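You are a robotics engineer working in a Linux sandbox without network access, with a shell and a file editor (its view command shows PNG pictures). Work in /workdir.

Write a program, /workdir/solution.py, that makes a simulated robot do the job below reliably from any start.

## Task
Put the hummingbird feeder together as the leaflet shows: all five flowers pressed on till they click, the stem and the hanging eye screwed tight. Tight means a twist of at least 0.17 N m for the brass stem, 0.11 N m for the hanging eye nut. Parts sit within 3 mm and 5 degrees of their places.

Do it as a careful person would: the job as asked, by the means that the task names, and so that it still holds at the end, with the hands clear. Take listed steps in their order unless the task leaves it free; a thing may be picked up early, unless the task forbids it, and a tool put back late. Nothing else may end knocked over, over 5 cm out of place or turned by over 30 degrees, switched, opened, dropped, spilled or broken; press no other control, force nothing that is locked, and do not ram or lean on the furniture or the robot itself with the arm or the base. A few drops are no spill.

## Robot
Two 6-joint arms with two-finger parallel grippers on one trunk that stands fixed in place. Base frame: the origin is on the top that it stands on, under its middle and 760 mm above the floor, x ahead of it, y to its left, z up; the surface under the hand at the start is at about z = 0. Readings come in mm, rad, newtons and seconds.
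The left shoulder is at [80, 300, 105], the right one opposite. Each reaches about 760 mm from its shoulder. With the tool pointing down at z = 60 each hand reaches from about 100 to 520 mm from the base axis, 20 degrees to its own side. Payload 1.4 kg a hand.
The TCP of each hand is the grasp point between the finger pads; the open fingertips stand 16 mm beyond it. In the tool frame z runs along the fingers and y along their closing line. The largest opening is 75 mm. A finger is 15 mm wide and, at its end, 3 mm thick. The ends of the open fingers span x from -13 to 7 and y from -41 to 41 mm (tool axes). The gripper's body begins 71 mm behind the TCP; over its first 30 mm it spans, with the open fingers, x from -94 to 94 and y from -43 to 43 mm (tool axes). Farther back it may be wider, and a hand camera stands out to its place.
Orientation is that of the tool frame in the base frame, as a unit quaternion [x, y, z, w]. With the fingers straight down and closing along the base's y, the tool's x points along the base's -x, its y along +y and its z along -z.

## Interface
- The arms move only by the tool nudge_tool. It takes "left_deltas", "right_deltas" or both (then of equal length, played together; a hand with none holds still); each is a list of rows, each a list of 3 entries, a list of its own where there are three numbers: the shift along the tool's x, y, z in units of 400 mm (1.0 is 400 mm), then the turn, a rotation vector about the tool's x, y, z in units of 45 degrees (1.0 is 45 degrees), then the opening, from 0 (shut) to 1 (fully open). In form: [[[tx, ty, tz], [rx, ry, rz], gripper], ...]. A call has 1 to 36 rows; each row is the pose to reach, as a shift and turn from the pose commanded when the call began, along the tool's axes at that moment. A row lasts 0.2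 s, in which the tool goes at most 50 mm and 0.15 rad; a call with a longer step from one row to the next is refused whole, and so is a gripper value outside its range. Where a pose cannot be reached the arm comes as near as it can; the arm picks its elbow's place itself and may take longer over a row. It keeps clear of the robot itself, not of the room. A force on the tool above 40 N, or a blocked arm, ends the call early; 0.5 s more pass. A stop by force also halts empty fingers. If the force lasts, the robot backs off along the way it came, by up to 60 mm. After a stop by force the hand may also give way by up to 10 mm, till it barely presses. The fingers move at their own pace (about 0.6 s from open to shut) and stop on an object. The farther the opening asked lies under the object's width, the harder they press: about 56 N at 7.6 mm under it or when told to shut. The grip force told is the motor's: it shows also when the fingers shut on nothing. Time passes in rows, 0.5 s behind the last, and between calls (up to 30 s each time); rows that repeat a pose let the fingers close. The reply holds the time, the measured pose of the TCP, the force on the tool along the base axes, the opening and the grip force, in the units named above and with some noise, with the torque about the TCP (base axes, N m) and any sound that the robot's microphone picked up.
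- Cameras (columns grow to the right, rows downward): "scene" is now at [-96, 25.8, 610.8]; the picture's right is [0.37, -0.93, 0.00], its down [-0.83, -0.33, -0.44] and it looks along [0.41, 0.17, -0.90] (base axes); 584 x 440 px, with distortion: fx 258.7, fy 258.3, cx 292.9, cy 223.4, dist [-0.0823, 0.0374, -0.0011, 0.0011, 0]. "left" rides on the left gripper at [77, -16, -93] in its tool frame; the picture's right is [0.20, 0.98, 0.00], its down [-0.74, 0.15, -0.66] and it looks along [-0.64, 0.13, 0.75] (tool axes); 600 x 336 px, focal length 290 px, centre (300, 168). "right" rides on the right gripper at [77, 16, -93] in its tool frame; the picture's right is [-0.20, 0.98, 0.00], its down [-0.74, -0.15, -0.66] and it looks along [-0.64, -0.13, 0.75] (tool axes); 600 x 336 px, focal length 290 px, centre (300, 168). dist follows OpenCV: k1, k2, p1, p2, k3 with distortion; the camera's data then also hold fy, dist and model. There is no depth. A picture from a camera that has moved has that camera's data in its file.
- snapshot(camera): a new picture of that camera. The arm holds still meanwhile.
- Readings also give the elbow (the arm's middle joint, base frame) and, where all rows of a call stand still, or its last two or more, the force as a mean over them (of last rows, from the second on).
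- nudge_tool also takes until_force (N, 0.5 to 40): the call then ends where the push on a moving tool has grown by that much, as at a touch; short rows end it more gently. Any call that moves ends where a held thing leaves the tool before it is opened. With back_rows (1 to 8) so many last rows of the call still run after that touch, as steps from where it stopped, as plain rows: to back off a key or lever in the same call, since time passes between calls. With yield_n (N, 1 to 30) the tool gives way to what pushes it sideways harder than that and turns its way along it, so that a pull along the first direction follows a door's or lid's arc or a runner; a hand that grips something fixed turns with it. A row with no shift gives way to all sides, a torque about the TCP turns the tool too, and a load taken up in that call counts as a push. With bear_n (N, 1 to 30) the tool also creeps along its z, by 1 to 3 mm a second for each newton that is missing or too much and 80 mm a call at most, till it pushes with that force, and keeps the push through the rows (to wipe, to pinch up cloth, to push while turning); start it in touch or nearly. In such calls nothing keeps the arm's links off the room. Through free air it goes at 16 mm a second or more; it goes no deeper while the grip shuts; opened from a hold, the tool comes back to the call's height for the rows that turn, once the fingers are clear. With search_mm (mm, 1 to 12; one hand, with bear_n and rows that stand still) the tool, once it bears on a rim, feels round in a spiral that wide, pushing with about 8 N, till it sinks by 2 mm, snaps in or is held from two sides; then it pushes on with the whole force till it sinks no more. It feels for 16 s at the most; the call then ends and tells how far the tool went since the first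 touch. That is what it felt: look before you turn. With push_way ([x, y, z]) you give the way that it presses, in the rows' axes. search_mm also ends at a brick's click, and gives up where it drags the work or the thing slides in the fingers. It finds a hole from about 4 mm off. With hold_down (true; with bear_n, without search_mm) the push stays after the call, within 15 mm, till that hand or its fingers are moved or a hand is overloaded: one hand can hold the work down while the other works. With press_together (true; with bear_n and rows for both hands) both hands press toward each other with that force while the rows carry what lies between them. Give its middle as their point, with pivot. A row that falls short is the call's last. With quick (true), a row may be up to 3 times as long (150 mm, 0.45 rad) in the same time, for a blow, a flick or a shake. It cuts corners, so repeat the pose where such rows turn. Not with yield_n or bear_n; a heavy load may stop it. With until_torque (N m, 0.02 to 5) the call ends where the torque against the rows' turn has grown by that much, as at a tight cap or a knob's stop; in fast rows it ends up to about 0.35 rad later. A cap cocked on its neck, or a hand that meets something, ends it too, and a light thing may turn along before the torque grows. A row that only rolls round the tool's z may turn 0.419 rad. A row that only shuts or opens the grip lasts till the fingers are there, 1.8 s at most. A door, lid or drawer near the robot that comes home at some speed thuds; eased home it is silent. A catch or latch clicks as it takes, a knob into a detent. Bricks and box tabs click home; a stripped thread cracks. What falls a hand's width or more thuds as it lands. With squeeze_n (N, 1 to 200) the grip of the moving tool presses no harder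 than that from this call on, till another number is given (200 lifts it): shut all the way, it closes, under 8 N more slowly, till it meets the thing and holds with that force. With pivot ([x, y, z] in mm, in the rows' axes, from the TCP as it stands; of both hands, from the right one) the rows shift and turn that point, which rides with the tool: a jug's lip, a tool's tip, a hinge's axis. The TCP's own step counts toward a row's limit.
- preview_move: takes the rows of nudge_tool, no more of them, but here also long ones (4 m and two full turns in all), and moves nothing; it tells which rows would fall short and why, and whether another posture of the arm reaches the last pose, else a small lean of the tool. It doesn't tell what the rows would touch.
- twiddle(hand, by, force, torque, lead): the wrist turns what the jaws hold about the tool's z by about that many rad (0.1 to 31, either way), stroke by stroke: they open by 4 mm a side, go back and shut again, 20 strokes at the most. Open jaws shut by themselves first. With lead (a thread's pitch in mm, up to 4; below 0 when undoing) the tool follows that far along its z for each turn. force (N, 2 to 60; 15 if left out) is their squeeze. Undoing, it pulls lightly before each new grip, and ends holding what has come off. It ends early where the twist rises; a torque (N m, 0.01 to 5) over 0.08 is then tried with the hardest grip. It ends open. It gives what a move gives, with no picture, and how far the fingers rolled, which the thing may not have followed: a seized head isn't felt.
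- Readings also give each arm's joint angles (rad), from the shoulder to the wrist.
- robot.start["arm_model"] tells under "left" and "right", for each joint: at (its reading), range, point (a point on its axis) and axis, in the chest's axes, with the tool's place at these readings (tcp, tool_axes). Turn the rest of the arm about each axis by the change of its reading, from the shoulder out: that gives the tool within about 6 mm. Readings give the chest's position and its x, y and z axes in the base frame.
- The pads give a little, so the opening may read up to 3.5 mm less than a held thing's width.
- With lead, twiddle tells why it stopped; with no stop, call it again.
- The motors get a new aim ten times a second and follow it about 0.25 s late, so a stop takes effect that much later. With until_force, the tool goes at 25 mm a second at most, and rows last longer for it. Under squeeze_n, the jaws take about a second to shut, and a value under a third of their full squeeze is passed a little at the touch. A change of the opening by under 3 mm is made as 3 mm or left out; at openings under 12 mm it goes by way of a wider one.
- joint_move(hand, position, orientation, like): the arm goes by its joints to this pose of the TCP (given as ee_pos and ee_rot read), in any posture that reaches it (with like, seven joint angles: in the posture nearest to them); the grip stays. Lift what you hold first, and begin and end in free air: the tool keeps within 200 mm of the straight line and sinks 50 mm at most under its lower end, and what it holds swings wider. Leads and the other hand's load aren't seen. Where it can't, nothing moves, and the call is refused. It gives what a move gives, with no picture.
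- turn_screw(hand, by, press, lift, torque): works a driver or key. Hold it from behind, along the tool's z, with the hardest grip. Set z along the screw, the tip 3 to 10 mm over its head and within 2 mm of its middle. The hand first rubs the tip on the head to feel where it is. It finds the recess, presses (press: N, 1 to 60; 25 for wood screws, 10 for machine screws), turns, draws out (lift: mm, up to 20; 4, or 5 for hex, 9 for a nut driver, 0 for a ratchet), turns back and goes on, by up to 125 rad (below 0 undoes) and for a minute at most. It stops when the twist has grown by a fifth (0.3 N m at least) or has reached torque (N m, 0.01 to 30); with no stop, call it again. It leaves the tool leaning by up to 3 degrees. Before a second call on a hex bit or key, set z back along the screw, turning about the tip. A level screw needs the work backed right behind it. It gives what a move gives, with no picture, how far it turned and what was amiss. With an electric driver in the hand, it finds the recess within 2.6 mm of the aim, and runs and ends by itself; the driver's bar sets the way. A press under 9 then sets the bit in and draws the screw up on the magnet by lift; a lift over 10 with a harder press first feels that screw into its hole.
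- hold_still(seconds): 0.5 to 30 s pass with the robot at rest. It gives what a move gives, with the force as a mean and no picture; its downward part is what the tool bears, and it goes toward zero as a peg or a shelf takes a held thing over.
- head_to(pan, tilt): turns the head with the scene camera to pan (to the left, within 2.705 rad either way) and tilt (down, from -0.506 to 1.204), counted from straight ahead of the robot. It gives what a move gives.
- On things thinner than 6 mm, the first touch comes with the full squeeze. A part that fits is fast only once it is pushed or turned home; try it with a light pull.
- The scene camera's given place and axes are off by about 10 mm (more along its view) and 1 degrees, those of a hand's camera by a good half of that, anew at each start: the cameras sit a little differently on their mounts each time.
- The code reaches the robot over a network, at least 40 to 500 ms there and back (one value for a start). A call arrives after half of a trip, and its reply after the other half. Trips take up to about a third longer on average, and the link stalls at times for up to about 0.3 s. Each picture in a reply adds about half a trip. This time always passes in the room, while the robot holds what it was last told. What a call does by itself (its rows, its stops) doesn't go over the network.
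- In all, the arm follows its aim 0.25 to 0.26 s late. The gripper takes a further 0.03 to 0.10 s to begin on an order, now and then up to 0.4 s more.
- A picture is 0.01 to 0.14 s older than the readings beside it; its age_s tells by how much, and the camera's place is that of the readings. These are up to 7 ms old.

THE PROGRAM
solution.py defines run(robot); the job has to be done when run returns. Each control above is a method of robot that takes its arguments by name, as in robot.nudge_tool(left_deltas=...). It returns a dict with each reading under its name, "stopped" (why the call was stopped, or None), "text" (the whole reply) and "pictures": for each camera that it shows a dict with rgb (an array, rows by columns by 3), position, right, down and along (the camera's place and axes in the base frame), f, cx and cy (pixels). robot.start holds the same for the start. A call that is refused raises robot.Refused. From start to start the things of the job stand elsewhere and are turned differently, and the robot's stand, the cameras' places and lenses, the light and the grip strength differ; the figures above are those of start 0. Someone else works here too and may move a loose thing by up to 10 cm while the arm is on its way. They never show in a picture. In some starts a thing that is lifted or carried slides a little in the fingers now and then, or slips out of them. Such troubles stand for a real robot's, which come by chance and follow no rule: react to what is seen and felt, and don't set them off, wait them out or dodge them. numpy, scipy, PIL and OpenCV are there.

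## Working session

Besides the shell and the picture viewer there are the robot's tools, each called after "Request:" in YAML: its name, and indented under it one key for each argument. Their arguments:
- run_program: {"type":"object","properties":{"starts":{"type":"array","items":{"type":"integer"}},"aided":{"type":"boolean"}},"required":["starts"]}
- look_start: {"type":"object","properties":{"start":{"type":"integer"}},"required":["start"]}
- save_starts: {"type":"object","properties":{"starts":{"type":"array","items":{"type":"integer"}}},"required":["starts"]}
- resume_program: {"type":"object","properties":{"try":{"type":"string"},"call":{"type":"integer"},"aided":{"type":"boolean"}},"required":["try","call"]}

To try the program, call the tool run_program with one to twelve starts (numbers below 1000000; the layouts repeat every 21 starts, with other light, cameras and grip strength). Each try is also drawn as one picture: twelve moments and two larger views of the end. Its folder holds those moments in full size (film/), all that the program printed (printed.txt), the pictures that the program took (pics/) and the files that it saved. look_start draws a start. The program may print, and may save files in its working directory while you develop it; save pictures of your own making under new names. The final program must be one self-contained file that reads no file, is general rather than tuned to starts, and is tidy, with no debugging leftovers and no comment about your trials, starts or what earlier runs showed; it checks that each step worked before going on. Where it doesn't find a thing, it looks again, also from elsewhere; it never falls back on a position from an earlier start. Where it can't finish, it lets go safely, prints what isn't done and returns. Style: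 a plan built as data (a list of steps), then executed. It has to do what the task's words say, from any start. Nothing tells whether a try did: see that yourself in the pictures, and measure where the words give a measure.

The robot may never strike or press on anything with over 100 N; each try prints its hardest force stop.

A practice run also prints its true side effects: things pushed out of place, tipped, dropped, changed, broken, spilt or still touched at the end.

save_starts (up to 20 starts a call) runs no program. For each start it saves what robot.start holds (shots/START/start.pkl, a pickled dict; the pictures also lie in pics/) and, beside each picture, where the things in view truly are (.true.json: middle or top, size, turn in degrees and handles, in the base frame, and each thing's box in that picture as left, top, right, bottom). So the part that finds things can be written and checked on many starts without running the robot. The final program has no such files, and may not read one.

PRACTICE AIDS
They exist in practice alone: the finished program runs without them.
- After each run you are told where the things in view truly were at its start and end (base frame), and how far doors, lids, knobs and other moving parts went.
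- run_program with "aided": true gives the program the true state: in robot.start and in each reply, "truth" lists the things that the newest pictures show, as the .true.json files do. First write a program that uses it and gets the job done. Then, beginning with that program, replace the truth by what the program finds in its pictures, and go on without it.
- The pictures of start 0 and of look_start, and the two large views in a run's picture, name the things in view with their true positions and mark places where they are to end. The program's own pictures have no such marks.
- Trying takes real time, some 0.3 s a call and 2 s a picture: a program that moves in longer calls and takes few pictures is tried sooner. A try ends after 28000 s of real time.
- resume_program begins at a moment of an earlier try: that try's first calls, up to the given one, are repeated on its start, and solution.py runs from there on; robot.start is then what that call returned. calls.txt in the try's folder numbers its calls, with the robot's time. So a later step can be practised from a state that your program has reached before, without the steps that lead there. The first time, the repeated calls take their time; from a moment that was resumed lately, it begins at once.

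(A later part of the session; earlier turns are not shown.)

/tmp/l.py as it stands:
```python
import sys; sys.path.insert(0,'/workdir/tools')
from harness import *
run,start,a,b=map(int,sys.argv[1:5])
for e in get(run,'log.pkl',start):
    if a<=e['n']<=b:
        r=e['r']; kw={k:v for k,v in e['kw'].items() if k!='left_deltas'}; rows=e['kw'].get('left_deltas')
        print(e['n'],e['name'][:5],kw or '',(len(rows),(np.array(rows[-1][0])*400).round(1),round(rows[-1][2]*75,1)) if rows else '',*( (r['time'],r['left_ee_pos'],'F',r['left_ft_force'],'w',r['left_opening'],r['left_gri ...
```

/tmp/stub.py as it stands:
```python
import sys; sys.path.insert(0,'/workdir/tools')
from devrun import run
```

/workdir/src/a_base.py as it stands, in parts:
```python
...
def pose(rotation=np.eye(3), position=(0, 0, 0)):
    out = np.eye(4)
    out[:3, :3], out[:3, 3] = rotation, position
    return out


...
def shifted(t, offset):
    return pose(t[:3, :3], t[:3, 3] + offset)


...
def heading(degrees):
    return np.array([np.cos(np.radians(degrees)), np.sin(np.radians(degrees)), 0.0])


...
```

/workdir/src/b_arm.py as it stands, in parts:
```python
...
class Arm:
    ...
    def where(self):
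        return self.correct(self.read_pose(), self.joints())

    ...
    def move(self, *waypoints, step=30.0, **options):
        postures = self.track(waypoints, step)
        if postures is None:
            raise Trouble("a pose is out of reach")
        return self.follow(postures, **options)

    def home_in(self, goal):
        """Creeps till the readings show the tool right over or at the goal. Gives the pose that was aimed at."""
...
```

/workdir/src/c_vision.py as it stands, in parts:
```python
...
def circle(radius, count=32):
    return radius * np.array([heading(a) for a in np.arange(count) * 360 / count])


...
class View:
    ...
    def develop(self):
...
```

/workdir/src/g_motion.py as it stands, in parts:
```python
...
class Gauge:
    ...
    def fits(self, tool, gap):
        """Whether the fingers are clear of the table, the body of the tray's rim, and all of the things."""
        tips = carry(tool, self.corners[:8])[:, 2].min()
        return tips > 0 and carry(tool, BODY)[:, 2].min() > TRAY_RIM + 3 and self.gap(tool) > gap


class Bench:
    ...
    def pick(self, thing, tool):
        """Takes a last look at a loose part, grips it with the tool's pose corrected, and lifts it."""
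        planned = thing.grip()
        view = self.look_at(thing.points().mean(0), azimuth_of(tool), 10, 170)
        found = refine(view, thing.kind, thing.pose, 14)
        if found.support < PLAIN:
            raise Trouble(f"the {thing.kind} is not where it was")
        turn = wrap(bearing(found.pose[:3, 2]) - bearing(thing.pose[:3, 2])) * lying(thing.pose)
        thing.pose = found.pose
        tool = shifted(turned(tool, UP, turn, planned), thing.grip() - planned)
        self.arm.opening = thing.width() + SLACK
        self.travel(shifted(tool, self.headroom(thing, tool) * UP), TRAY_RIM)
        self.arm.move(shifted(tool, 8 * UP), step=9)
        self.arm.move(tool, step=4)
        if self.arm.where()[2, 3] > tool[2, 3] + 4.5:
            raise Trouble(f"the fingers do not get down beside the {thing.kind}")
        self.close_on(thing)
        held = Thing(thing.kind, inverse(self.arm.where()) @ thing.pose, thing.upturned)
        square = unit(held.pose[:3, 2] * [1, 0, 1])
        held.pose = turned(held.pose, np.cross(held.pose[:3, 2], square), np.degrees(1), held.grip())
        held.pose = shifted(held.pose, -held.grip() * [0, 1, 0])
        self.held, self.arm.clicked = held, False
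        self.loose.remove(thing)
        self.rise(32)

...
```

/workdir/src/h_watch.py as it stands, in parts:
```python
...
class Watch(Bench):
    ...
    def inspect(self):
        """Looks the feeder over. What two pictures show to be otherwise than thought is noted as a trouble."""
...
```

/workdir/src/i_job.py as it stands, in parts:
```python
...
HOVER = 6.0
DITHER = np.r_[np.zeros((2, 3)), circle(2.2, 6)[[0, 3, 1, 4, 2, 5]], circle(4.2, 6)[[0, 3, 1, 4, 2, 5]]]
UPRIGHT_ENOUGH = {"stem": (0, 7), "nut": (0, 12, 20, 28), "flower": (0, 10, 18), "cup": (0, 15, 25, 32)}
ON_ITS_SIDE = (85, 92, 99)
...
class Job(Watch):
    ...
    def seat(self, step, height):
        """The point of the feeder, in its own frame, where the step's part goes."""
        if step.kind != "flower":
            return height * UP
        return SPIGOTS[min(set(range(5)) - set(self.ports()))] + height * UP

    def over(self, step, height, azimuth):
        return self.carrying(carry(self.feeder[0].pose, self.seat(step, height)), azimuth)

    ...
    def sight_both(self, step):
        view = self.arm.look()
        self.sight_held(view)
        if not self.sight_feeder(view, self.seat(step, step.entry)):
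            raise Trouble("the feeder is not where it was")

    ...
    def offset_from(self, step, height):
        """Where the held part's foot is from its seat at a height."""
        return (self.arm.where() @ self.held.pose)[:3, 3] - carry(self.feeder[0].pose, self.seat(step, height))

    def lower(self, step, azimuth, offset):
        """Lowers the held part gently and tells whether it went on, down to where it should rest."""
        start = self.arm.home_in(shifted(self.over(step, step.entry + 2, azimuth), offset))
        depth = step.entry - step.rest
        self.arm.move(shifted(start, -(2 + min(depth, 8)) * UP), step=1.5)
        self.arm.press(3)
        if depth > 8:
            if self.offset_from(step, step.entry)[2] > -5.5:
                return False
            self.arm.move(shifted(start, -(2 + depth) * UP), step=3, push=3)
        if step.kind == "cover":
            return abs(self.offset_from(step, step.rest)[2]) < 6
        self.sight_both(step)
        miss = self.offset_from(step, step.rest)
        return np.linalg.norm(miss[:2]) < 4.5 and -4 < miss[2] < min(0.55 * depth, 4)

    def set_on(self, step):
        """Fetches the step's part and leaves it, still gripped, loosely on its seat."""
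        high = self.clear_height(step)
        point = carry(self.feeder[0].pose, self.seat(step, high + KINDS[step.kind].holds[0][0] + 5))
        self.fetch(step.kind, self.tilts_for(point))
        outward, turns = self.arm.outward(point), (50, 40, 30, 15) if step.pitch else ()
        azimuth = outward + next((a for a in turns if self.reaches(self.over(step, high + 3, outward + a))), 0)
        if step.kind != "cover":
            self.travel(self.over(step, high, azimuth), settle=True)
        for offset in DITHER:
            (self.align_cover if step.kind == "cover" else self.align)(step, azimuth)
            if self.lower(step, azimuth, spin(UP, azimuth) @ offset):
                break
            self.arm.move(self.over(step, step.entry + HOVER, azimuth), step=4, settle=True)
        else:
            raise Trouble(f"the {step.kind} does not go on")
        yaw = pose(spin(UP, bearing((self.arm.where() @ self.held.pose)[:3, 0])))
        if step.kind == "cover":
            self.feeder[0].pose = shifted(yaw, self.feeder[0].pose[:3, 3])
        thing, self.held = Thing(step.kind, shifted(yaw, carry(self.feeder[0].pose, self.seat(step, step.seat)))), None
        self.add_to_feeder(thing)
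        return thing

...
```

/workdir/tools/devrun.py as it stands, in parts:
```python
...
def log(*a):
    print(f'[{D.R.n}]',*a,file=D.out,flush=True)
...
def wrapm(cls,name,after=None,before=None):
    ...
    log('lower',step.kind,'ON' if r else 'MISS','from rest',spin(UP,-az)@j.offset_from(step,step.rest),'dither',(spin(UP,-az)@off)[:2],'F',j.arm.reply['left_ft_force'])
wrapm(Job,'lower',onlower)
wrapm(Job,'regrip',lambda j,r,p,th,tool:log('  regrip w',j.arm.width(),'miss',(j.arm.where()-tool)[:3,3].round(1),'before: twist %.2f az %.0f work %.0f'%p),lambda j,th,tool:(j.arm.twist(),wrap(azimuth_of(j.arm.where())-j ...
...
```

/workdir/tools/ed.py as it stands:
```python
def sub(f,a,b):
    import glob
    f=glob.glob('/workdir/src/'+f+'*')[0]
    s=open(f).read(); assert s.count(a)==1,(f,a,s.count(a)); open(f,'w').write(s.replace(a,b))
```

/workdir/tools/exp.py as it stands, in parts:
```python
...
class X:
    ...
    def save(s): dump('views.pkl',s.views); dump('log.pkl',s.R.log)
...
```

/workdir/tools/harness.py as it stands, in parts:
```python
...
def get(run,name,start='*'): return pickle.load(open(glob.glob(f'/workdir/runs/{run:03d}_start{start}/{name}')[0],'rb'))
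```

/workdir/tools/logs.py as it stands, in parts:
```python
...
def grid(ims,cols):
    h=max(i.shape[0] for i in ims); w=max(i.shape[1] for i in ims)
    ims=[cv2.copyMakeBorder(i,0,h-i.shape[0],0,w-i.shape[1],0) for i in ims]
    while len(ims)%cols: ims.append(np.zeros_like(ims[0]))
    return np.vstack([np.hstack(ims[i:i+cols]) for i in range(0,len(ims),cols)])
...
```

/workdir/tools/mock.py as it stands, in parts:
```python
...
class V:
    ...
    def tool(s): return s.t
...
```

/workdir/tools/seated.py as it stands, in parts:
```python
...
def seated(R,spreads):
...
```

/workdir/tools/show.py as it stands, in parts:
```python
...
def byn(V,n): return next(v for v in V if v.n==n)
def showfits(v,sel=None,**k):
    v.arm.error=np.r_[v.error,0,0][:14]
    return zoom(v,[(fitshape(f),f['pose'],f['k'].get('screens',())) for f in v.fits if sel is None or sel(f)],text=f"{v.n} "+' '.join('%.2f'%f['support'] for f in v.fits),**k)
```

```bash
cd /workdir; python3 - <<'EOF'
import sys; sys.path.insert(0,'tools')
from ed import sub
s=open('src/i_job.py').read()
a=s.index('    def lower(self'); b=s.index('    def set_on(self')
s=s[:a]+'''    def seated(self, step):
        """Whether the held part rests on its seat. The cover hides its own, so there the readings have to tell."""
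        if step.kind != "cover":
            self.sight_both(step)
        miss = self.offset_from(step, step.rest)
        centred = step.kind == "cover" or np.linalg.norm(miss[:2]) < 4.5
        return centred and -4.5 < miss[2] < min(0.55 * (step.entry - step.rest), 5)

    def lower(self, step, azimuth, offset):
        """Lowers the held part gently, circling it wider and wider where it is held up. Tells whether it went on."""
        start = self.arm.home_in(shifted(self.over(step, step.entry + 2, azimuth), offset))
        end = shifted(start, (step.rest - step.entry - 2) * UP)
        for radius in CIRCLING:
            height = self.offset_from(step, step.rest)[2]
            if radius:
                self.arm.move(*[shifted(end, (height - 4) * UP + radius * way) for way in SWIRL], step=12, push=2)
            for _ in range(5):
                before = self.offset_from(step, step.rest)[2]
                self.arm.move(shifted(end, max(before - 10, -5) * UP), step=2, push=2)
                if not 4 < self.offset_from(step, step.rest)[2] < before - 5:
                    break
            if self.seated(step):
                return True
            if self.offset_from(step, step.rest)[2] < 0:
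                break
        return False

'''+s[b:]
s=s.replace('''DITHER = np.r_[np.zeros((2, 3)), circle(2.2, 6)[[0, 3, 1, 4, 2, 5]], circle(4.2, 6)[[0, 3, 1, 4, 2, 5]]]
''','''DITHER = np.r_[np.zeros((2, 3)), circle(2.5, 4)]
CIRCLING = (0, 4, 7, 10, 5)
SWIRL = [min(1, turn / 90, (810 - turn) / 90) * heading(turn) for turn in range(45, 811, 45)]
''')
s=s.replace('''            height = self.offset_from(step, step.rest)[2]
            if radius:
                self.arm.move(*[shifted(end, (height - 4) * UP + radius * way) for way in SWIRL], step=12, push=2)
''','''            if radius:
                middle = shifted(end, (self.offset_from(step, step.rest)[2] - 4) * UP)
                self.arm.move(*[shifted(middle, radius * way) for way in SWIRL], step=12, push=2)
''')
open('src/i_job.py','w').write(s)
sub('g_','''        self.arm.move(tool, step=4)
        if self.arm.where()[2, 3] > tool[2, 3] + 4.5:
''','''        self.arm.move(tool, step=4)
        short = self.arm.where()[2, 3] - tool[2, 3]
        if short > 2.5:
            self.arm.move(shifted(tool, -short * UP), step=4)
        if self.arm.where()[2, 3] > tool[2, 3] + 4.5:
''')
s=open('tools/devrun.py').read()
s=s.replace("wrapm(Job,'lower',onlower)","wrapm(Job,'lower')\nwrapm(Job,'seated',lambda j,r,p,step:log('seated',step.kind,r,'from rest',j.offset_from(step,step.rest),'F',j.arm.reply['left_ft_force']))")
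open('tools/devrun.py','w').write(s)
EOF
cp /tmp/stub.py solution.py; cat > tools/brief.sh <<'EOF'
#!/bin/sh
# usage: brief.sh run [start]
for d in /workdir/runs/$(printf %03d $1)_start${2:-*}; do echo "== $d"; grep -v "  fit \|held grip\|home miss\|heard: snap\|  regrip\|^\[[0-9]*\] inspect.* views 1$\|\] picked flower\|\] fast flower" $d/dev.txt | sed 's/port\[.*//; s/stops so far: [^|]*|//' | cut -c1-${W:-125}; done
EOF
chmod +x tools/brief.sh; python3 tools/mock.py "((290,None),)"
```

```text
== 290 None
basin rows 75 calls 14 cpu 1.0
TROUBLE lay the cover on the basin the cover does not go on
['<module>', 'do', 'set_on']
extent [ 101.67 -185.9    -4.91] [435.14 516.7  130.  ]
```

```bash
cd /workdir; sed -i 's/^Watch.at_its_height=.*/&\nJob.seated=lambda s,st:s.arm.move(shifted(s.arm.where(),5*UP)) or True/' tools/mock.py; python3 tools/mock.py "((290,None),)"
```

```text
== 290 None
basin rows 75 calls 14 cpu 1.0
cover rows 341 calls 56 cpu 8.8
   sweep [ 100. -100.] tilt 12
stem rows 374 calls 60 cpu 11.9
cup rows 344 calls 57 cpu 10.4
   sweep [ 55. -55.] tilt 12
nut rows 369 calls 58 cpu 11.2
extent [  70.66 -185.9    -4.91] [435.14 513.76 130.  ]
```

Request:
run_program:
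  starts: [10]
  aided: true

```text
start 10: the program ran to its end; ended at 1292 s after 550 calls; force stops 0; side effects: none; picture: runs/037_start10/film.png
truly, at the start (base frame, mm): feeder basin middle [272.0, -150.0, 35.0], turned 167.0 degrees; feeder cover middle [337.0, 411.0, 15.0], turned -89.0 degrees; ant moat cup middle [397.0, 216.0, 18.0], turned -49.0 degrees; yellow flower port middle [268.0, 262.0, 13.0], turned 0.0 degrees; yellow flower port middle [268.0, 201.0, 13.0], turned 0.0 degrees; yellow flower port middle [268.0, 140.0, 13.0], turned 0.0 degrees; yellow flower port middle [328.0, 262.0, 13.0], turned 0.0 degrees; yellow flower port middle [328.0, 201.0, 13.0], turned 0.0 degrees; brass stem middle [400.0, 142.0, 53.0], turned 0.0 degrees; hanging eye nut middle [354.0, 135.0, 16.0], turned 127.0 degrees; cup of rice middle [340.0, -330.0, 26.0], turned 0.0 degrees; tray of feeder parts middle [340.0, 202.0, 8.0], turned -90.0 degrees; cream jug middle [500.0, -420.0, 73.0], turned -160.0 degrees; walnut middle [298.0, -459.0, 23.0], turned -150.0 degrees; walnut middle [334.0, -480.0, 23.0], turned 90.0 degrees; hummingbird feeder leaflet middle [613.0, 212.0, 133.0], turned -84.0 degrees
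truly, at the end (base frame, mm): feeder cover middle [189.0, -17.0, 43.0], turned -160.0 degrees; ant moat cup middle [188.0, -17.0, 132.0], turned -113.0 degrees; yellow flower port middle [206.0, -65.0, 49.0], turned -71.0 degrees; yellow flower port middle [240.0, -15.0, 49.0], turned -66.0 degrees; yellow flower port middle [148.0, -48.0, 49.0], turned -18.0 degrees; yellow flower port middle [147.0, 12.0, 49.0], turned -78.0 degrees; yellow flower port middle [203.0, 32.0, 49.0], turned -68.0 degrees; brass stem middle [189.0, -18.0, 107.0], turned -9.0 degrees; hanging eye nut middle [188.0, -17.0, 166.0], turned 131.0 degrees; cup of rice middle [340.0, -330.0, 26.0], turned 0.0 degrees; cream jug middle [500.0, -420.0, 73.0], turned -160.0 degrees; walnut middle [298.0, -459.0, 23.0], turned -150.0 degrees; walnut middle [334.0, -480.0, 23.0], turned 90.0 degrees; tray of feeder parts middle [340.0, 201.0, 8.0], turned -90.0 degrees; nut bowl middle [310.0, -480.0, 21.0], turned 0.0 degrees; walnut middle [298.0, -501.0, 23.0], turned -30.0 degrees
330 do>set_on>lower>home_in
Trouble: a pose is out of reach
The feeder is put together.
real 2467 s
```

```bash
cd /workdir; tools/brief.sh 37
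```

```text
== /workdir/runs/037_start10
[32] calibrated 35 [ 0.52  0.24  0.69  1.92  0.7   0.01  3.72 -3.39  0.9   0.41 -0.36 -0.05 -0.12 -0.66]
[32] survey flower[265, 266, 4]l0; flower[265, 206, 4]l0; flower[326, 206, 4]l0; flower[325, 267, 4]l0; stem[398, 148, 4]l0; 
[39] picked basin az 5 tilt 25 w 23.0 grip [-1.1  0.  10.6]
[42] put_down basin [190. -25.   0.] lean 0 tilt 23
[46] DONE stand the basin within reach t 139.7 real 158 basin[187, -22, 35]t0y158 basin[187, -22, 35]t0y158
[53] picked cover az -22 tilt 12 w 27.5 grip [-1.9  0.   7.5]
[65] seated cover False from rest [-1.83 -0.86 21.53] F [1.6, -2.3, 9.3]
[67] seated cover False from rest [-0.76 -1.1  17.46] F [0.9, -3.2, 9.1]
[69] seated cover True from rest [-1.31  0.52 -0.32] F [2.1, -4.1, 6.0]
[74] DONE lay the cover on the basin t 204.1 real 263 cover[188, -19, 43]t0y-159 basin[187, -20, 35]t0y158
[91] seated flower False from rest [0.39 0.75 7.13] F [2.0, -4.5, 10.0]
[94] seated flower False from rest [0.56 0.71 7.04] F [1.9, -4.8, 10.6]
[97] seated flower True from rest [ 1.4  -1.77  0.54] F [1.6, -4.6, 8.4]
[105] DONE press flower 1 on till it clicks t 268.3 real 411 
[122] seated flower True from rest [-0.64 -1.1   1.31] F [1.8, -3.1, 7.0]
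[131] DONE press flower 2 on till it clicks t 320.4 real 513 
[148] seated flower True from rest [0.36 0.2  1.86] F [2.4, -3.5, 8.8]
[156] DONE press flower 3 on till it clicks t 369.1 real 615 
[173] seated flower True from rest [-0.72 -0.47  2.1 ] F [0.9, -1.7, 6.0]
[181] DONE press flower 4 on till it clicks t 418.4 real 704 
[195] seated flower True from rest [-0.31 -0.07  1.69] F [0.6, 0.2, 5.6]
[204] DONE press flower 5 on till it clicks t 464.2 real 790 
[211] picked stem az 0 tilt 12 w 20.8 grip [-0.4 -0.  10.2]
[219] seated stem True from rest [ 0.29 -1.74  1.7 ] F [0.5, -2.9, 5.6]
[262]    text stopped in row 7 (left hand): the torque grew by the amount asked; the commanded pose is now the measured one
[268]   twist 0.31 M 0.32 az 40.4
[269]   twist 0.46 M 0.45 az 38.5
[270] tighten True
[270] fast stem push 14.0 F [0.6, 1.1, 13.3]
[279] inspect s+f?f+f+f?f+s+f+f+f?f?f+s+f+f+f+f+f+ views 3
[279] DONE screw the brass stem tight t 687.5 real 1327 stem[187, -19, 107]t0y-2 basin[187, -19, 35]t0y158
[286] picked cup az 1 tilt 12 w 43.8 grip [-0.6  0.   8.3]
[298] seated cup True from rest [-0.37  1.18  1.59] F [3.0, -4.0, 2.9]
[305] inspect c+f?f+f?f?f+c+f+f+f+f+f+ views 2
[305] DONE slide the ant moat cup onto the stem t 744.0 real 1414 cup[187, -19, 132]t0y-105 basin[187, -19, 35]t0y158
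[305] upending (20, array([-0.41, -0.32, -0.86]))
[313] picked nut az 68 tilt 31 w 23.0 grip [0.  0.  7.6]
[317] put_down nut [331.26 199.44   4.  ] lean 0 tilt 38
[327] picked nut az -82 tilt 12 w 22.8 grip [ 1.6 -0.   9.5]
[330] TROUBLE a pose is out of reach in do>set_on>lower>home_in | taken
[334] put_down nut [331.26 199.44   4.  ] lean 0 tilt 7
[340] find_feeder 2 [186.54 -17.03  -1.1 ]
[344] inspect c+f?f+f?f?f+c+f+f+f+f+f+ views 2
[373] survey nut[334, 201, 4]l0 real 1620
[380] picked nut az 12 tilt 12 w 23.0 grip [ 0.4 -0.   8.1]
[388] seated nut False from rest [0.51 0.54 3.97] F [2.6, -4.4, 6.1]
[391] seated nut False from rest [ 3.87 -0.12  3.8 ] F [3.0, -4.1, 7.8]
[394] seated nut True from rest [ 0.7  -0.43  0.  ] F [2.9, -6.4, 6.4]
[527]    text stopped in row 6 (left hand): the torque grew by the amount asked; the commanded pose is now the measured one
[533]   twist 0.21 M 0.21 az -35.2
[534]   twist 0.25 M 0.22 az -37.8
[535]   twist 0.26 M 0.23 az -40.6
[536]   twist 0.29 M 0.25 az -43.4
[537]   twist 0.30 M 0.26 az -46.2
[538]   twist 0.38 M 0.38 az -49.0
[539] tighten True
[539] fast nut push 14.0 F [-0.4, 2.0, 9.7]
[546] inspect n+f?f+f?f?f+n+f+f+f+f+f+ views 2
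[546] DONE screw the hanging eye tight t 1281.9 real 2457 nut[188, -17, 166]t0y131 walnut[298, -459, 23]t0y-150 walnut[334, -
```

View /workdir/runs/037_start10/film.png

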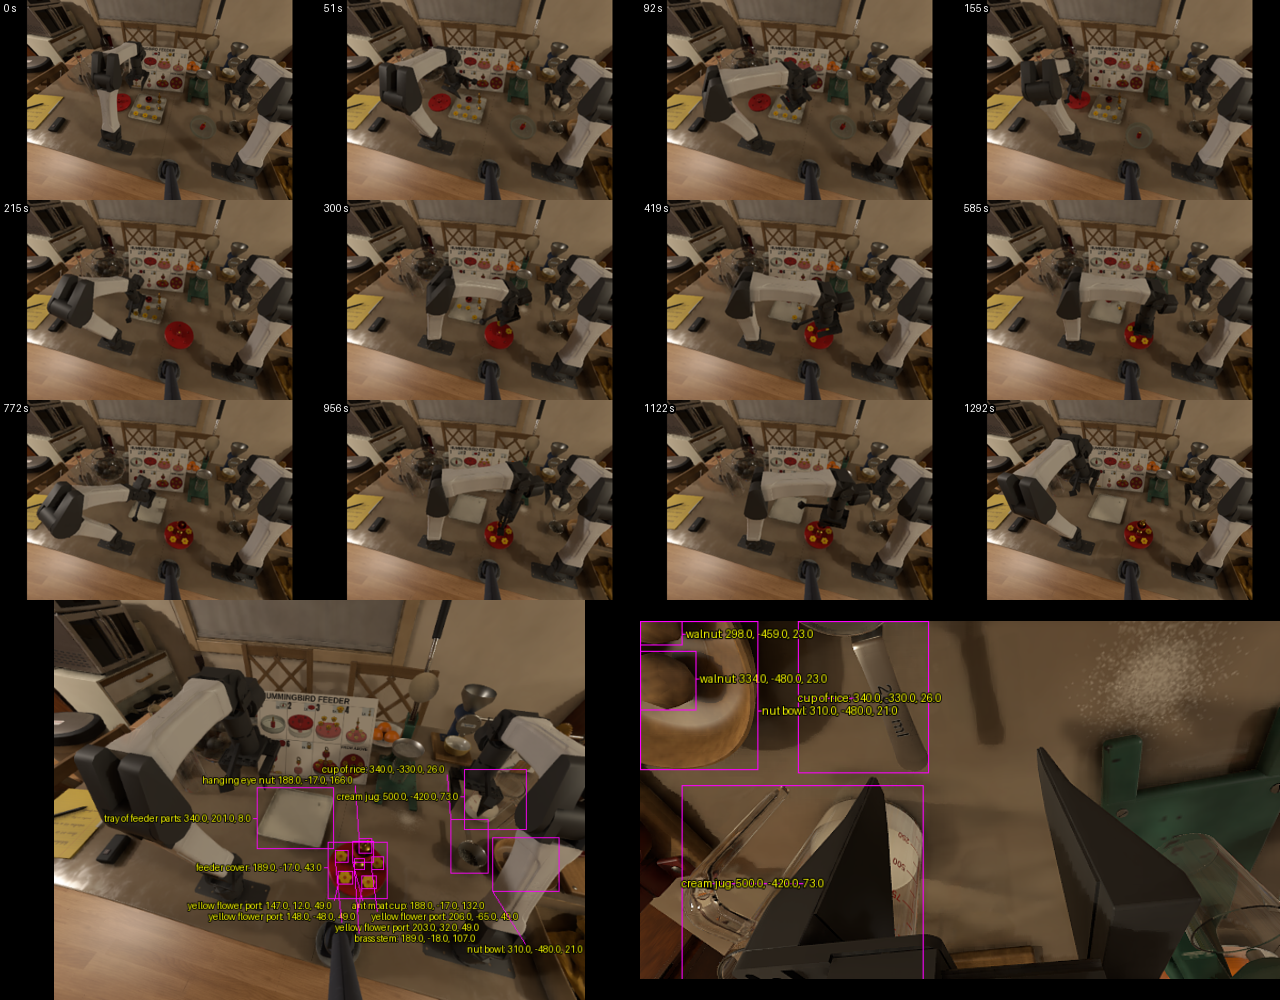

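```bash
cd /workdir; awk -F'[][]' '$2>=314 && $2<=560' runs/037_start10/dev.txt | sed 's/walnut.*//' | grep -v "sight_feeder.*marks [de]" | cut -c1-130 | awk 'NR<=44 || NR>=60'; python3 /tmp/l.py 37 10 394 402 | cut -c1-120
```

```text
[314]   fit sight_held nut s0.54 [340.6 122.9  40.7] lean 89.9 yaw 129 marks  | nut[359, 129, 43]t91y127 
[314]   held grip [ 0.1  0.5 10.9] axis [-0.85  0.   -0.52]
[317] put_down nut [331.26 199.44   4.  ] lean 0 tilt 38
[322]   fit pick nut s0.93 [328.  196.7   4. ] lean 0.0 yaw 85 marks  | nut[331, 193, 24]t0y86 
[327] picked nut az -82 tilt 12 w 22.8 grip [ 1.6 -0.   9.5]
[330]   fit sight_held nut s0.68 [187.6 -16.7 161.5] lean 5.9 yaw 171 marks  | nut[187, -19, 183]t1y170 
[330]   held grip [ 1.1  0.  10. ] axis [-0.11 -0.   -0.99]
[330] TROUBLE a pose is out of reach in do>set_on>lower>home_in | taken
[334] put_down nut [331.26 199.44   4.  ] lean 0 tilt 7
[340] find_feeder 2 [186.54 -17.03  -1.1 ]
[342]   fit at_its_height cup s0.79 [186.5 -15.7 116.8] lean 0.0 yaw -56 marks  | cup[187, -19, 132]t0y-105
[344] inspect c+f?f+f?f?f+c+f+f+f+f+f+ views 2
[373] survey nut[334, 201, 4]l0 real 1620
[375]   fit pick nut s0.86 [332.3 201.4   4. ] lean 0.0 yaw -12 marks  | nut[334, 196, 24]t0y167 
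[380] picked nut az 12 tilt 12 w 23.0 grip [ 0.4 -0.   8.1]
[382]   fit sight_held nut s0.82 [186.8 -15.8 159.6] lean 5.1 yaw -23 marks  | nut[186, -18, 181]t0y156 
[382]   held grip [0.3 0.2 8. ] axis [-0.12  0.   -0.99]
[386]   home miss [ 0.05 -0.96  2.87] bias [-0.11  0.96] calls 4
[388]   fit sight_held nut s0.76 [186.7 -14.5 155.3] lean 1.1 yaw -23 marks  | nut[187, -17, 176]t5y156 
[388]   held grip [0.2 0.2 8. ] axis [-0.11  0.01 -0.99]
[388] seated nut False from rest [0.51 0.54 3.97] F [2.6, -4.4, 6.1]
[391]   fit sight_held nut s0.75 [188.  -15.8 154.5] lean 1.9 yaw -24 marks  | nut[190, -17, 176]t4y156 
[391]   held grip [0.2 0.1 8. ] axis [-0.11  0.01 -0.99]
[391] seated nut False from rest [ 3.87 -0.12  3.8 ] F [3.0, -4.1, 7.8]
[394]   fit sight_held nut s0.80 [185.9 -17.1 151.7] lean 3.6 yaw -32 marks  | nut[187, -19, 172]t0y148 
[394]   held grip [ 1.2 -0.1  6.9] axis [-0.06 -0.01 -1.  ]
[394] seated nut True from rest [ 0.7  -0.43  0.  ] F [2.9, -6.4, 6.4]
[398]   regrip w 23.0 miss [0.8 1.  0.2] before: twist 0.05 az -30 work 80
[402]   regrip w 23.0 miss [ 1.   0.7 -0.1] before: twist 0.04 az -30 work 145
[406]   regrip w 22.5 miss [-0.2  1.4  0.2] before: twist 0.03 az -30 work 210
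[410]   regrip w 23.2 miss [1.  0.9 0.6] before: twist 0.04 az -30 work 274
[414]   regrip w 22.5 miss [1.5 0.9 1.1] before: twist 0.01 az -30 work 339
[418]   regrip w 23.2 miss [ 0.1  1.5 -0.1] before: twist 0.04 az -30 work 404
[422]   regrip w 22.5 miss [1.2 2.  0. ] before: twist 0.01 az -30 work 469
[426]   regrip w 23.0 miss [-0.7  3.1  0.3] before: twist 0.06 az -29 work 534
[430]   regrip w 22.8 miss [1.9 1.4 1.3] before: twist 0.04 az -30 work 599
[434]   regrip w 22.8 miss [ 1.7  1.4 -0.3] before: twist 0.08 az -30 work 663
[438]   regrip w 23.0 miss [1.8 1.3 1.3] before: twist 0.02 az -30 work 728
[442]   regrip w 22.2 miss [1.  1.8 0.9] before: twist 0.04 az -30 work 793
[446]   regrip w 23.0 miss [ 1.5  1.3 -0.3] before: twist 0.05 az -30 work 858
[450]   regrip w 22.2 miss [1.  2.2 0.5] before: twist 0.02 az -30 work 923
[454]   regrip w 23.2 miss [ 0.1  2.9 -0.1] before: twist 0.02 az -30 work 987
[458]   regrip w 22.8 miss [ 1.7  1.5 -0.1] before: twist 0.01 az -30 work 1052
[462]   regrip w 22.8 miss [2.1 1.2 0.8] before: twist 0.00 az -30 work 1117
[526]   regrip w 23.0 miss [ 1.1  2.4 -1.5] before: twist 0.07 az -30 work 2154
[527]    text stopped in row 6 (left hand): the torque grew by the amount asked; the commanded pose is now the measured one
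[530]   regrip w 23.0 miss [ 0.8  2.4 -3.8] before: twist -0.03 az 16 work 2173
[533]   twist 0.21 M 0.21 az -35.2
[534]   twist 0.25 M 0.22 az -37.8
[535]   twist 0.26 M 0.23 az -40.6
[536]   twist 0.29 M 0.25 az -43.4
[537]   twist 0.30 M 0.26 az -46.2
[538]   twist 0.38 M 0.38 az -49.0
[539] tighten True
[539] fast nut push 14.0 F [-0.4, 2.0, 9.7]
[544]   fit at_its_height nut s0.84 [187.1 -17.2 143.8] lean 0.0 yaw -48 marks  | nut[188, -17, 166]t0y131 
[544]   fit at_its_height nut s0.46 [187.  -17.2 144.1] lean 0.0 yaw 89 marks  | nut[188, -17, 166]t0y131 
[544]   fit at_its_height nut s0.51 [187.  -17.2 144. ] lean 0.0 yaw 97 marks  | nut[188, -17, 166]t0y131 
[544]   fit at_its_height nut s0.61 [187.1 -17.2 144. ] lean 0.0 yaw 111 marks  | nut[188, -17, 166]t0y131 
[544]   fit at_its_height nut s0.85 [187.1 -17.2 143.8] lean 0.0 yaw 132 marks  | nut[188, -17, 166]t0y131 
[546] inspect n+f?f+f?f?f+n+f+f+f+f+f+ views 2
[546] DONE screw the hanging eye tight t 1281.9 real 2457 nut[188, -17, 166]t0y131 
394 snaps {'camera': 'left'}  taken
395 nudge  (13, array([-0.1, -0.3, -3.3]), 0.0) 961.8 [182.6, -22.7, 169.3] F [-0.3, 1.2, -0.9] w 22.5 26.4 
396 nudge  (2, array([0, 0, 0]), 36.8) 963.0 [182.9, -22.7, 169.4] F [-0.1, 0.7, -0.3] w 36.5 0.1 
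397 nudge {'quick': True} (7, array([ 2.4,  0.9, -0.4]), 36.8) 965.2 [183.1, -20.9, 165.1] F [2.0, -3.3, 0.8] w 36.5 0.0
398 nudge {'squeeze_n': 30} (2, array([0, 0, 0]), 0.0) 967.0 [182.6, -20.4, 165.5] F [0.3, -3.1, 0.0] w 23.0 29.2 
399 nudge  (11, array([ 2. , -3.1,  0.6]), 0.0) 970.0 [182.7, -20.5, 164.7] F [3.1, -3.2, -0.5] w 22.8 28.5 
400 nudge  (2, array([0, 0, 0]), 36.8) 971.4 [182.4, -20.7, 164.6] F [3.2, -3.7, 1.9] w 36.8 0.0 
401 nudge {'quick': True} (7, array([ 2. ,  3. , -1.1]), 36.8) 973.7 [181.9, -22.3, 165.1] F [1.1, -5.5, 1.8] w 36.8 0.1
402 nudge {'squeeze_n': 30} (2, array([0, 0, 0]), 0.0) 975.5 [182.8, -20.7, 165.2] F [-0.5, -3.1, 0.0] w 23.0 29.2 
```

```bash
cd /workdir; cat > /tmp/d1.py <<'EOF'
import sys; sys.path.insert(0,'/workdir/tools')
from show import *
V=get(37,'views.pkl',10)
save('a.png',grid([showfits(byn(V,n),lambda f:f['name']=='nut' and f['support']>.5,size=400) for n in (314,322,330,375,382,394)],3))
EOF
python3 /tmp/d1.py
```

```text
(no output)
```

View /workdir/view/a.png

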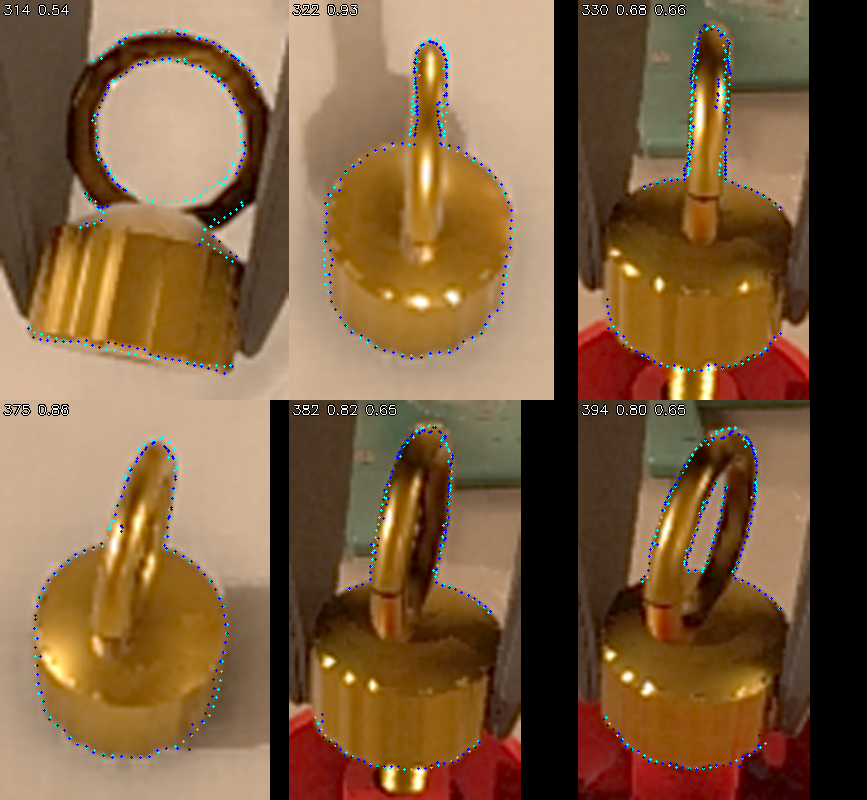

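```bash
cd /workdir; python3 - <<'EOF'
import sys; sys.path.insert(0,'tools')
from ed import sub
sub('f_','''    A hold is a height on the part and its width there; a second one is for the part upside down.
''','''    A hold is a height on the part and its width there; a second one is for the part upside down.
    The sway is how many degrees of tilt in the fingers its outline can be trusted to show.
''')
sub('f_','''    squeeze: float

''','''    squeeze: float
    sway: float = 1.5

''')
sub('f_','holds=((9, 22.8),), squeeze=30)','holds=((9, 22.8),), squeeze=30, sway=0)')
sub('g_','''        found = fit(view, shape, t, [2, 1, 2, 0.3, 1.5, 15 * bool(shape.period)], pivot, axes)
''','''        sway = KINDS[self.held.kind].sway
        found = fit(view, shape, t, [2, 1, 2, sway / 5, sway, 15 * bool(shape.period)], pivot, axes)
''')
EOF
cat > /tmp/d1.py <<'EOF'
import sys; sys.path.insert(0,'/workdir/tools')
from show import *
V=get(37,'views.pkl',10)
for n in (330,382):
    v=byn(V,n); v.arm.error=v.error; v.develop(); f=v.fits[0]
    r=fit(v,SHAPES['nut'],f['t'],[2,1,2,0,0,15],*f['a'][1:]); print(f['pose'][:3,3],r.pose[:3,3],r.support,v.fits[1]['pose'][:3,3],[(t['name'],t['centre']) for t in v.truth if t['name'].endswith(('eye nut','stem'))])
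EOF
python3 /tmp/d1.py
```

```text
[187.55 -16.7  161.51] [184.96 -15.85 163.46] 0.6043956043956044 [185.93 -15.35  -0.1 ] [('brass stem', [187.0, -19.0, 107.0]), ('hanging eye nut', [187.0, -19.0, 183.0])]
[186.76 -15.77 159.58] [187.71 -15.6  157.74] 0.7380952380952381 [186.49 -15.26  -0.19] [('brass stem', [187.0, -19.0, 107.0]), ('hanging eye nut', [186.0, -18.0, 181.0])]
```

Request:
run_program:
  starts: [32,37,40]
  aided: true

```text
start 32: the program ran to its end; ended at 403 s after 184 calls; force stops 0; side effects: none; picture: runs/038_start32/film.png
truly, at the start (base frame, mm): feeder basin middle [185.0, -134.0, 35.0], turned 66.0 degrees; feeder cover middle [218.0, 435.0, 15.0], turned -94.0 degrees; ant moat cup middle [300.0, 237.0, 18.0], turned -90.0 degrees; yellow flower port middle [168.0, 262.0, 13.0], turned 0.0 degrees; yellow flower port middle [168.0, 201.0, 13.0], turned 0.0 degrees; yellow flower port middle [167.0, 112.0, 13.0], turned -65.0 degrees; yellow flower port middle [220.0, 269.0, 13.0], turned 57.0 degrees; yellow flower port middle [228.0, 201.0, 13.0], turned 0.0 degrees; brass stem middle [294.0, 163.0, 15.0], turned 64.0 degrees; hanging eye nut middle [230.0, 140.0, 24.0], turned 0.0 degrees; hummingbird feeder leaflet middle [512.0, 219.0, 133.0], turned -90.0 degrees; cream jug middle [400.0, -420.0, 73.0], turned -160.0 degrees; cup of rice middle [240.0, -330.0, 26.0], turned 0.0 degrees; tray of feeder parts middle [240.0, 202.0, 8.0], turned -90.0 degrees; juice glass middle [492.0, -120.0, 54.0], turned -90.0 degrees; citrus press middle [493.0, -120.0, 111.0], turned -90.0 degrees
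truly, at the end (base frame, mm): feeder cover middle [194.0, -41.0, 43.0], turned 127.0 degrees; ant moat cup middle [300.0, 237.0, 18.0], turned -90.0 degrees; brass stem middle [291.0, 164.0, 15.0], turned 146.0 degrees; cream jug middle [400.0, -420.0, 73.0], turned -160.0 degrees; cup of rice middle [240.0, -330.0, 26.0], turned 0.0 degrees; juice glass middle [492.0, -120.0, 54.0], turned -90.0 degrees; citrus press middle [493.0, -120.0, 111.0], turned -90.0 degrees; nut bowl middle [210.0, -480.0, 21.0], turned 0.0 degrees; walnut middle [198.0, -501.0, 23.0], turned -30.0 degrees; butter churn middle [581.0, -578.0, 127.0], turned -90.0 degrees; flour bowl middle [722.0, -360.0, 42.0], turned -90.0 degrees; citrus press lever middle [618.0, -120.0, 349.0], turned to 100.0 degrees (shut -6.0, open 100.0); tray of feeder parts middle [240.0, 202.0, 8.0], turned -90.0 degrees; grain mill middle [765.0, -364.0, 131.0], turned -90.0 degrees; orange half middle [764.0, -150.0, 28.0], turned 11.0 degrees; orange half middle [750.0, -81.0, 28.0], turned 11.0 degrees
truly, parts that move: citrus press lever turns from -6 (shut) to 100 (open) degrees: 100 at the start, 100 to 100 on the way, 100 at the end
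103 do>set_on>fetch>pick
Trouble: the fingers do not get down beside the flower
144 do>set_on>fetch>pick
Trouble: the flower is not where it was
162 take_stock
Trouble: the feeder is not found
180 take_stock
Trouble: the feeder is not found
Not done: press flower 2 on till it clicks; press flower 3 on till it clicks; press flower 4 on till it clicks; press flower 5 on till it clicks; screw the brass stem tight; slide the ant moat cup onto the stem; screw the hanging eye tight
real 597 s

start 37: the program ran to its end; ended at 1237 s after 456 calls; force stops 0; side effects: none; picture: runs/038_start37/film.png
truly, at the start (base frame, mm): feeder basin middle [325.0, -132.0, 35.0], turned -9.0 degrees; feeder cover middle [316.0, 425.0, 15.0], turned -79.0 degrees; ant moat cup middle [401.0, 215.0, 18.0], turned -92.0 degrees; yellow flower port middle [269.0, 245.0, 13.0], turned -2.0 degrees; yellow flower port middle [267.0, 184.0, 13.0], turned -2.0 degrees; yellow flower port middle [329.0, 243.0, 13.0], turned -2.0 degrees; yellow flower port middle [327.0, 182.0, 13.0], turned -2.0 degrees; brass stem middle [370.0, 166.0, 15.0], turned 104.0 degrees; hanging eye nut middle [328.0, 121.0, 24.0], turned -2.0 degrees; cup of rice middle [340.0, -330.0, 26.0], turned 0.0 degrees; tray of feeder parts middle [339.0, 182.0, 8.0], turned -92.0 degrees; cream jug middle [500.0, -420.0, 73.0], turned -160.0 degrees; hummingbird feeder leaflet middle [589.0, 213.0, 133.0], turned -85.0 degrees; walnut middle [298.0, -459.0, 23.0], turned -150.0 degrees; walnut middle [334.0, -480.0, 23.0], turned 90.0 degrees; nut bowl middle [310.0, -480.0, 21.0], turned 0.0 degrees
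truly, at the end (base frame, mm): feeder basin middle [181.0, -16.0, 35.0], turned -20.0 degrees; feeder cover middle [181.0, -16.0, 43.0], turned -165.0 degrees; ant moat cup middle [181.0, -16.0, 132.0], turned -153.0 degrees; yellow flower port middle [232.0, -18.0, 49.0], turned -69.0 degrees; yellow flower port middle [195.0, -65.0, 49.0], turned -75.0 degrees; yellow flower port middle [139.0, -44.0, 49.0], turned -16.0 degrees; yellow flower port middle [141.0, 16.0, 49.0], turned -73.0 degrees; yellow flower port middle [199.0, 32.0, 49.0], turned -70.0 degrees; brass stem middle [181.0, -16.0, 107.0], turned -131.0 degrees; hanging eye nut middle [182.0, -16.0, 166.0], turned -37.0 degrees; cup of rice middle [340.0, -330.0, 26.0], turned 0.0 degrees; cream jug middle [500.0, -420.0, 73.0], turned -160.0 degrees; walnut middle [298.0, -459.0, 23.0], turned -150.0 degrees; walnut middle [334.0, -480.0, 23.0], turned 90.0 degrees; nut bowl middle [310.0, -480.0, 21.0], turned 0.0 degrees; walnut middle [298.0, -501.0, 23.0], turned -30.0 degrees
455 withdraw>travel
Trouble while withdrawing the hand: a pose is out of reach
The feeder is put together.
real 2594 s

start 40: the program ran to its end; ended at 1411 s after 618 calls; force stops 0; side effects: none; picture: runs/038_start40/film.png
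truly, at the start (base frame, mm): feeder basin middle [293.0, -99.0, 35.0], turned 161.0 degrees; feeder cover middle [269.0, 411.0, 15.0], turned -94.0 degrees; ant moat cup middle [350.0, 237.0, 18.0], turned -90.0 degrees; yellow flower port middle [218.0, 262.0, 13.0], turned 0.0 degrees; yellow flower port middle [218.0, 201.0, 13.0], turned 0.0 degrees; yellow flower port middle [235.0, 129.0, 13.0], turned 35.0 degrees; yellow flower port middle [278.0, 262.0, 13.0], turned 0.0 degrees; yellow flower port middle [278.0, 201.0, 13.0], turned 0.0 degrees; brass stem middle [350.0, 142.0, 53.0], turned 0.0 degrees; hanging eye nut middle [303.0, 137.0, 16.0], turned -114.0 degrees; cream jug middle [450.0, -420.0, 73.0], turned -160.0 degrees; cup of rice middle [290.0, -330.0, 26.0], turned 0.0 degrees; hummingbird feeder leaflet middle [556.0, 207.0, 133.0], turned -86.0 degrees; tray of feeder parts middle [290.0, 202.0, 8.0], turned -90.0 degrees; juice glass middle [542.0, -120.0, 54.0], turned -90.0 degrees; nut bowl middle [260.0, -480.0, 21.0], turned 0.0 degrees
truly, at the end (base frame, mm): feeder basin middle [188.0, -18.0, 35.0], turned 148.0 degrees; feeder cover middle [187.0, -17.0, 43.0], turned -163.0 degrees; ant moat cup middle [188.0, -17.0, 132.0], turned -146.0 degrees; yellow flower port middle [202.0, -66.0, 49.0], turned -134.0 degrees; yellow flower port middle [146.0, -46.0, 49.0], turned -21.0 degrees; yellow flower port middle [238.0, -18.0, 49.0], turned -7.0 degrees; yellow flower port middle [147.0, 14.0, 49.0], turned -82.0 degrees; yellow flower port middle [204.0, 31.0, 49.0], turned -70.0 degrees; brass stem middle [188.0, -18.0, 107.0], turned -8.0 degrees; hanging eye nut middle [252.0, 213.0, 13.0], turned -126.0 degrees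; cream jug middle [450.0, -420.0, 73.0], turned -160.0 degrees; cup of rice middle [290.0, -330.0, 26.0], turned 0.0 degrees; tray of feeder parts middle [290.0, 202.0, 8.0], turned -90.0 degrees; juice glass middle [542.0, -120.0, 54.0], turned -90.0 degrees; nut bowl middle [260.0, -480.0, 21.0], turned 0.0 degrees; citrus press middle [543.0, -120.0, 111.0], turned -90.0 degrees
truly, parts that move: wire bail turns from 0 (shut) to 115 (open) degrees: 0 at the start, 0 to 0 on the way, 0 at the end
178 do>set_on>fetch>pick
Trouble: the fingers do not get down beside the flower
221 do>set_on>fetch>pick
Trouble: the fingers do not get down beside the flower
398 do>set_on>fetch>stand_up>put_down>travel
Trouble: there is no free way
502 do>set_on>fetch>pick
Trouble: the nut is not where it was
573 do>set_on>fetch>pick
Trouble: the nut is not where it was
614 do>set_on>fetch>pick
Trouble: the nut is not where it was
Not done: screw the hanging eye tight
real 2291 s
```

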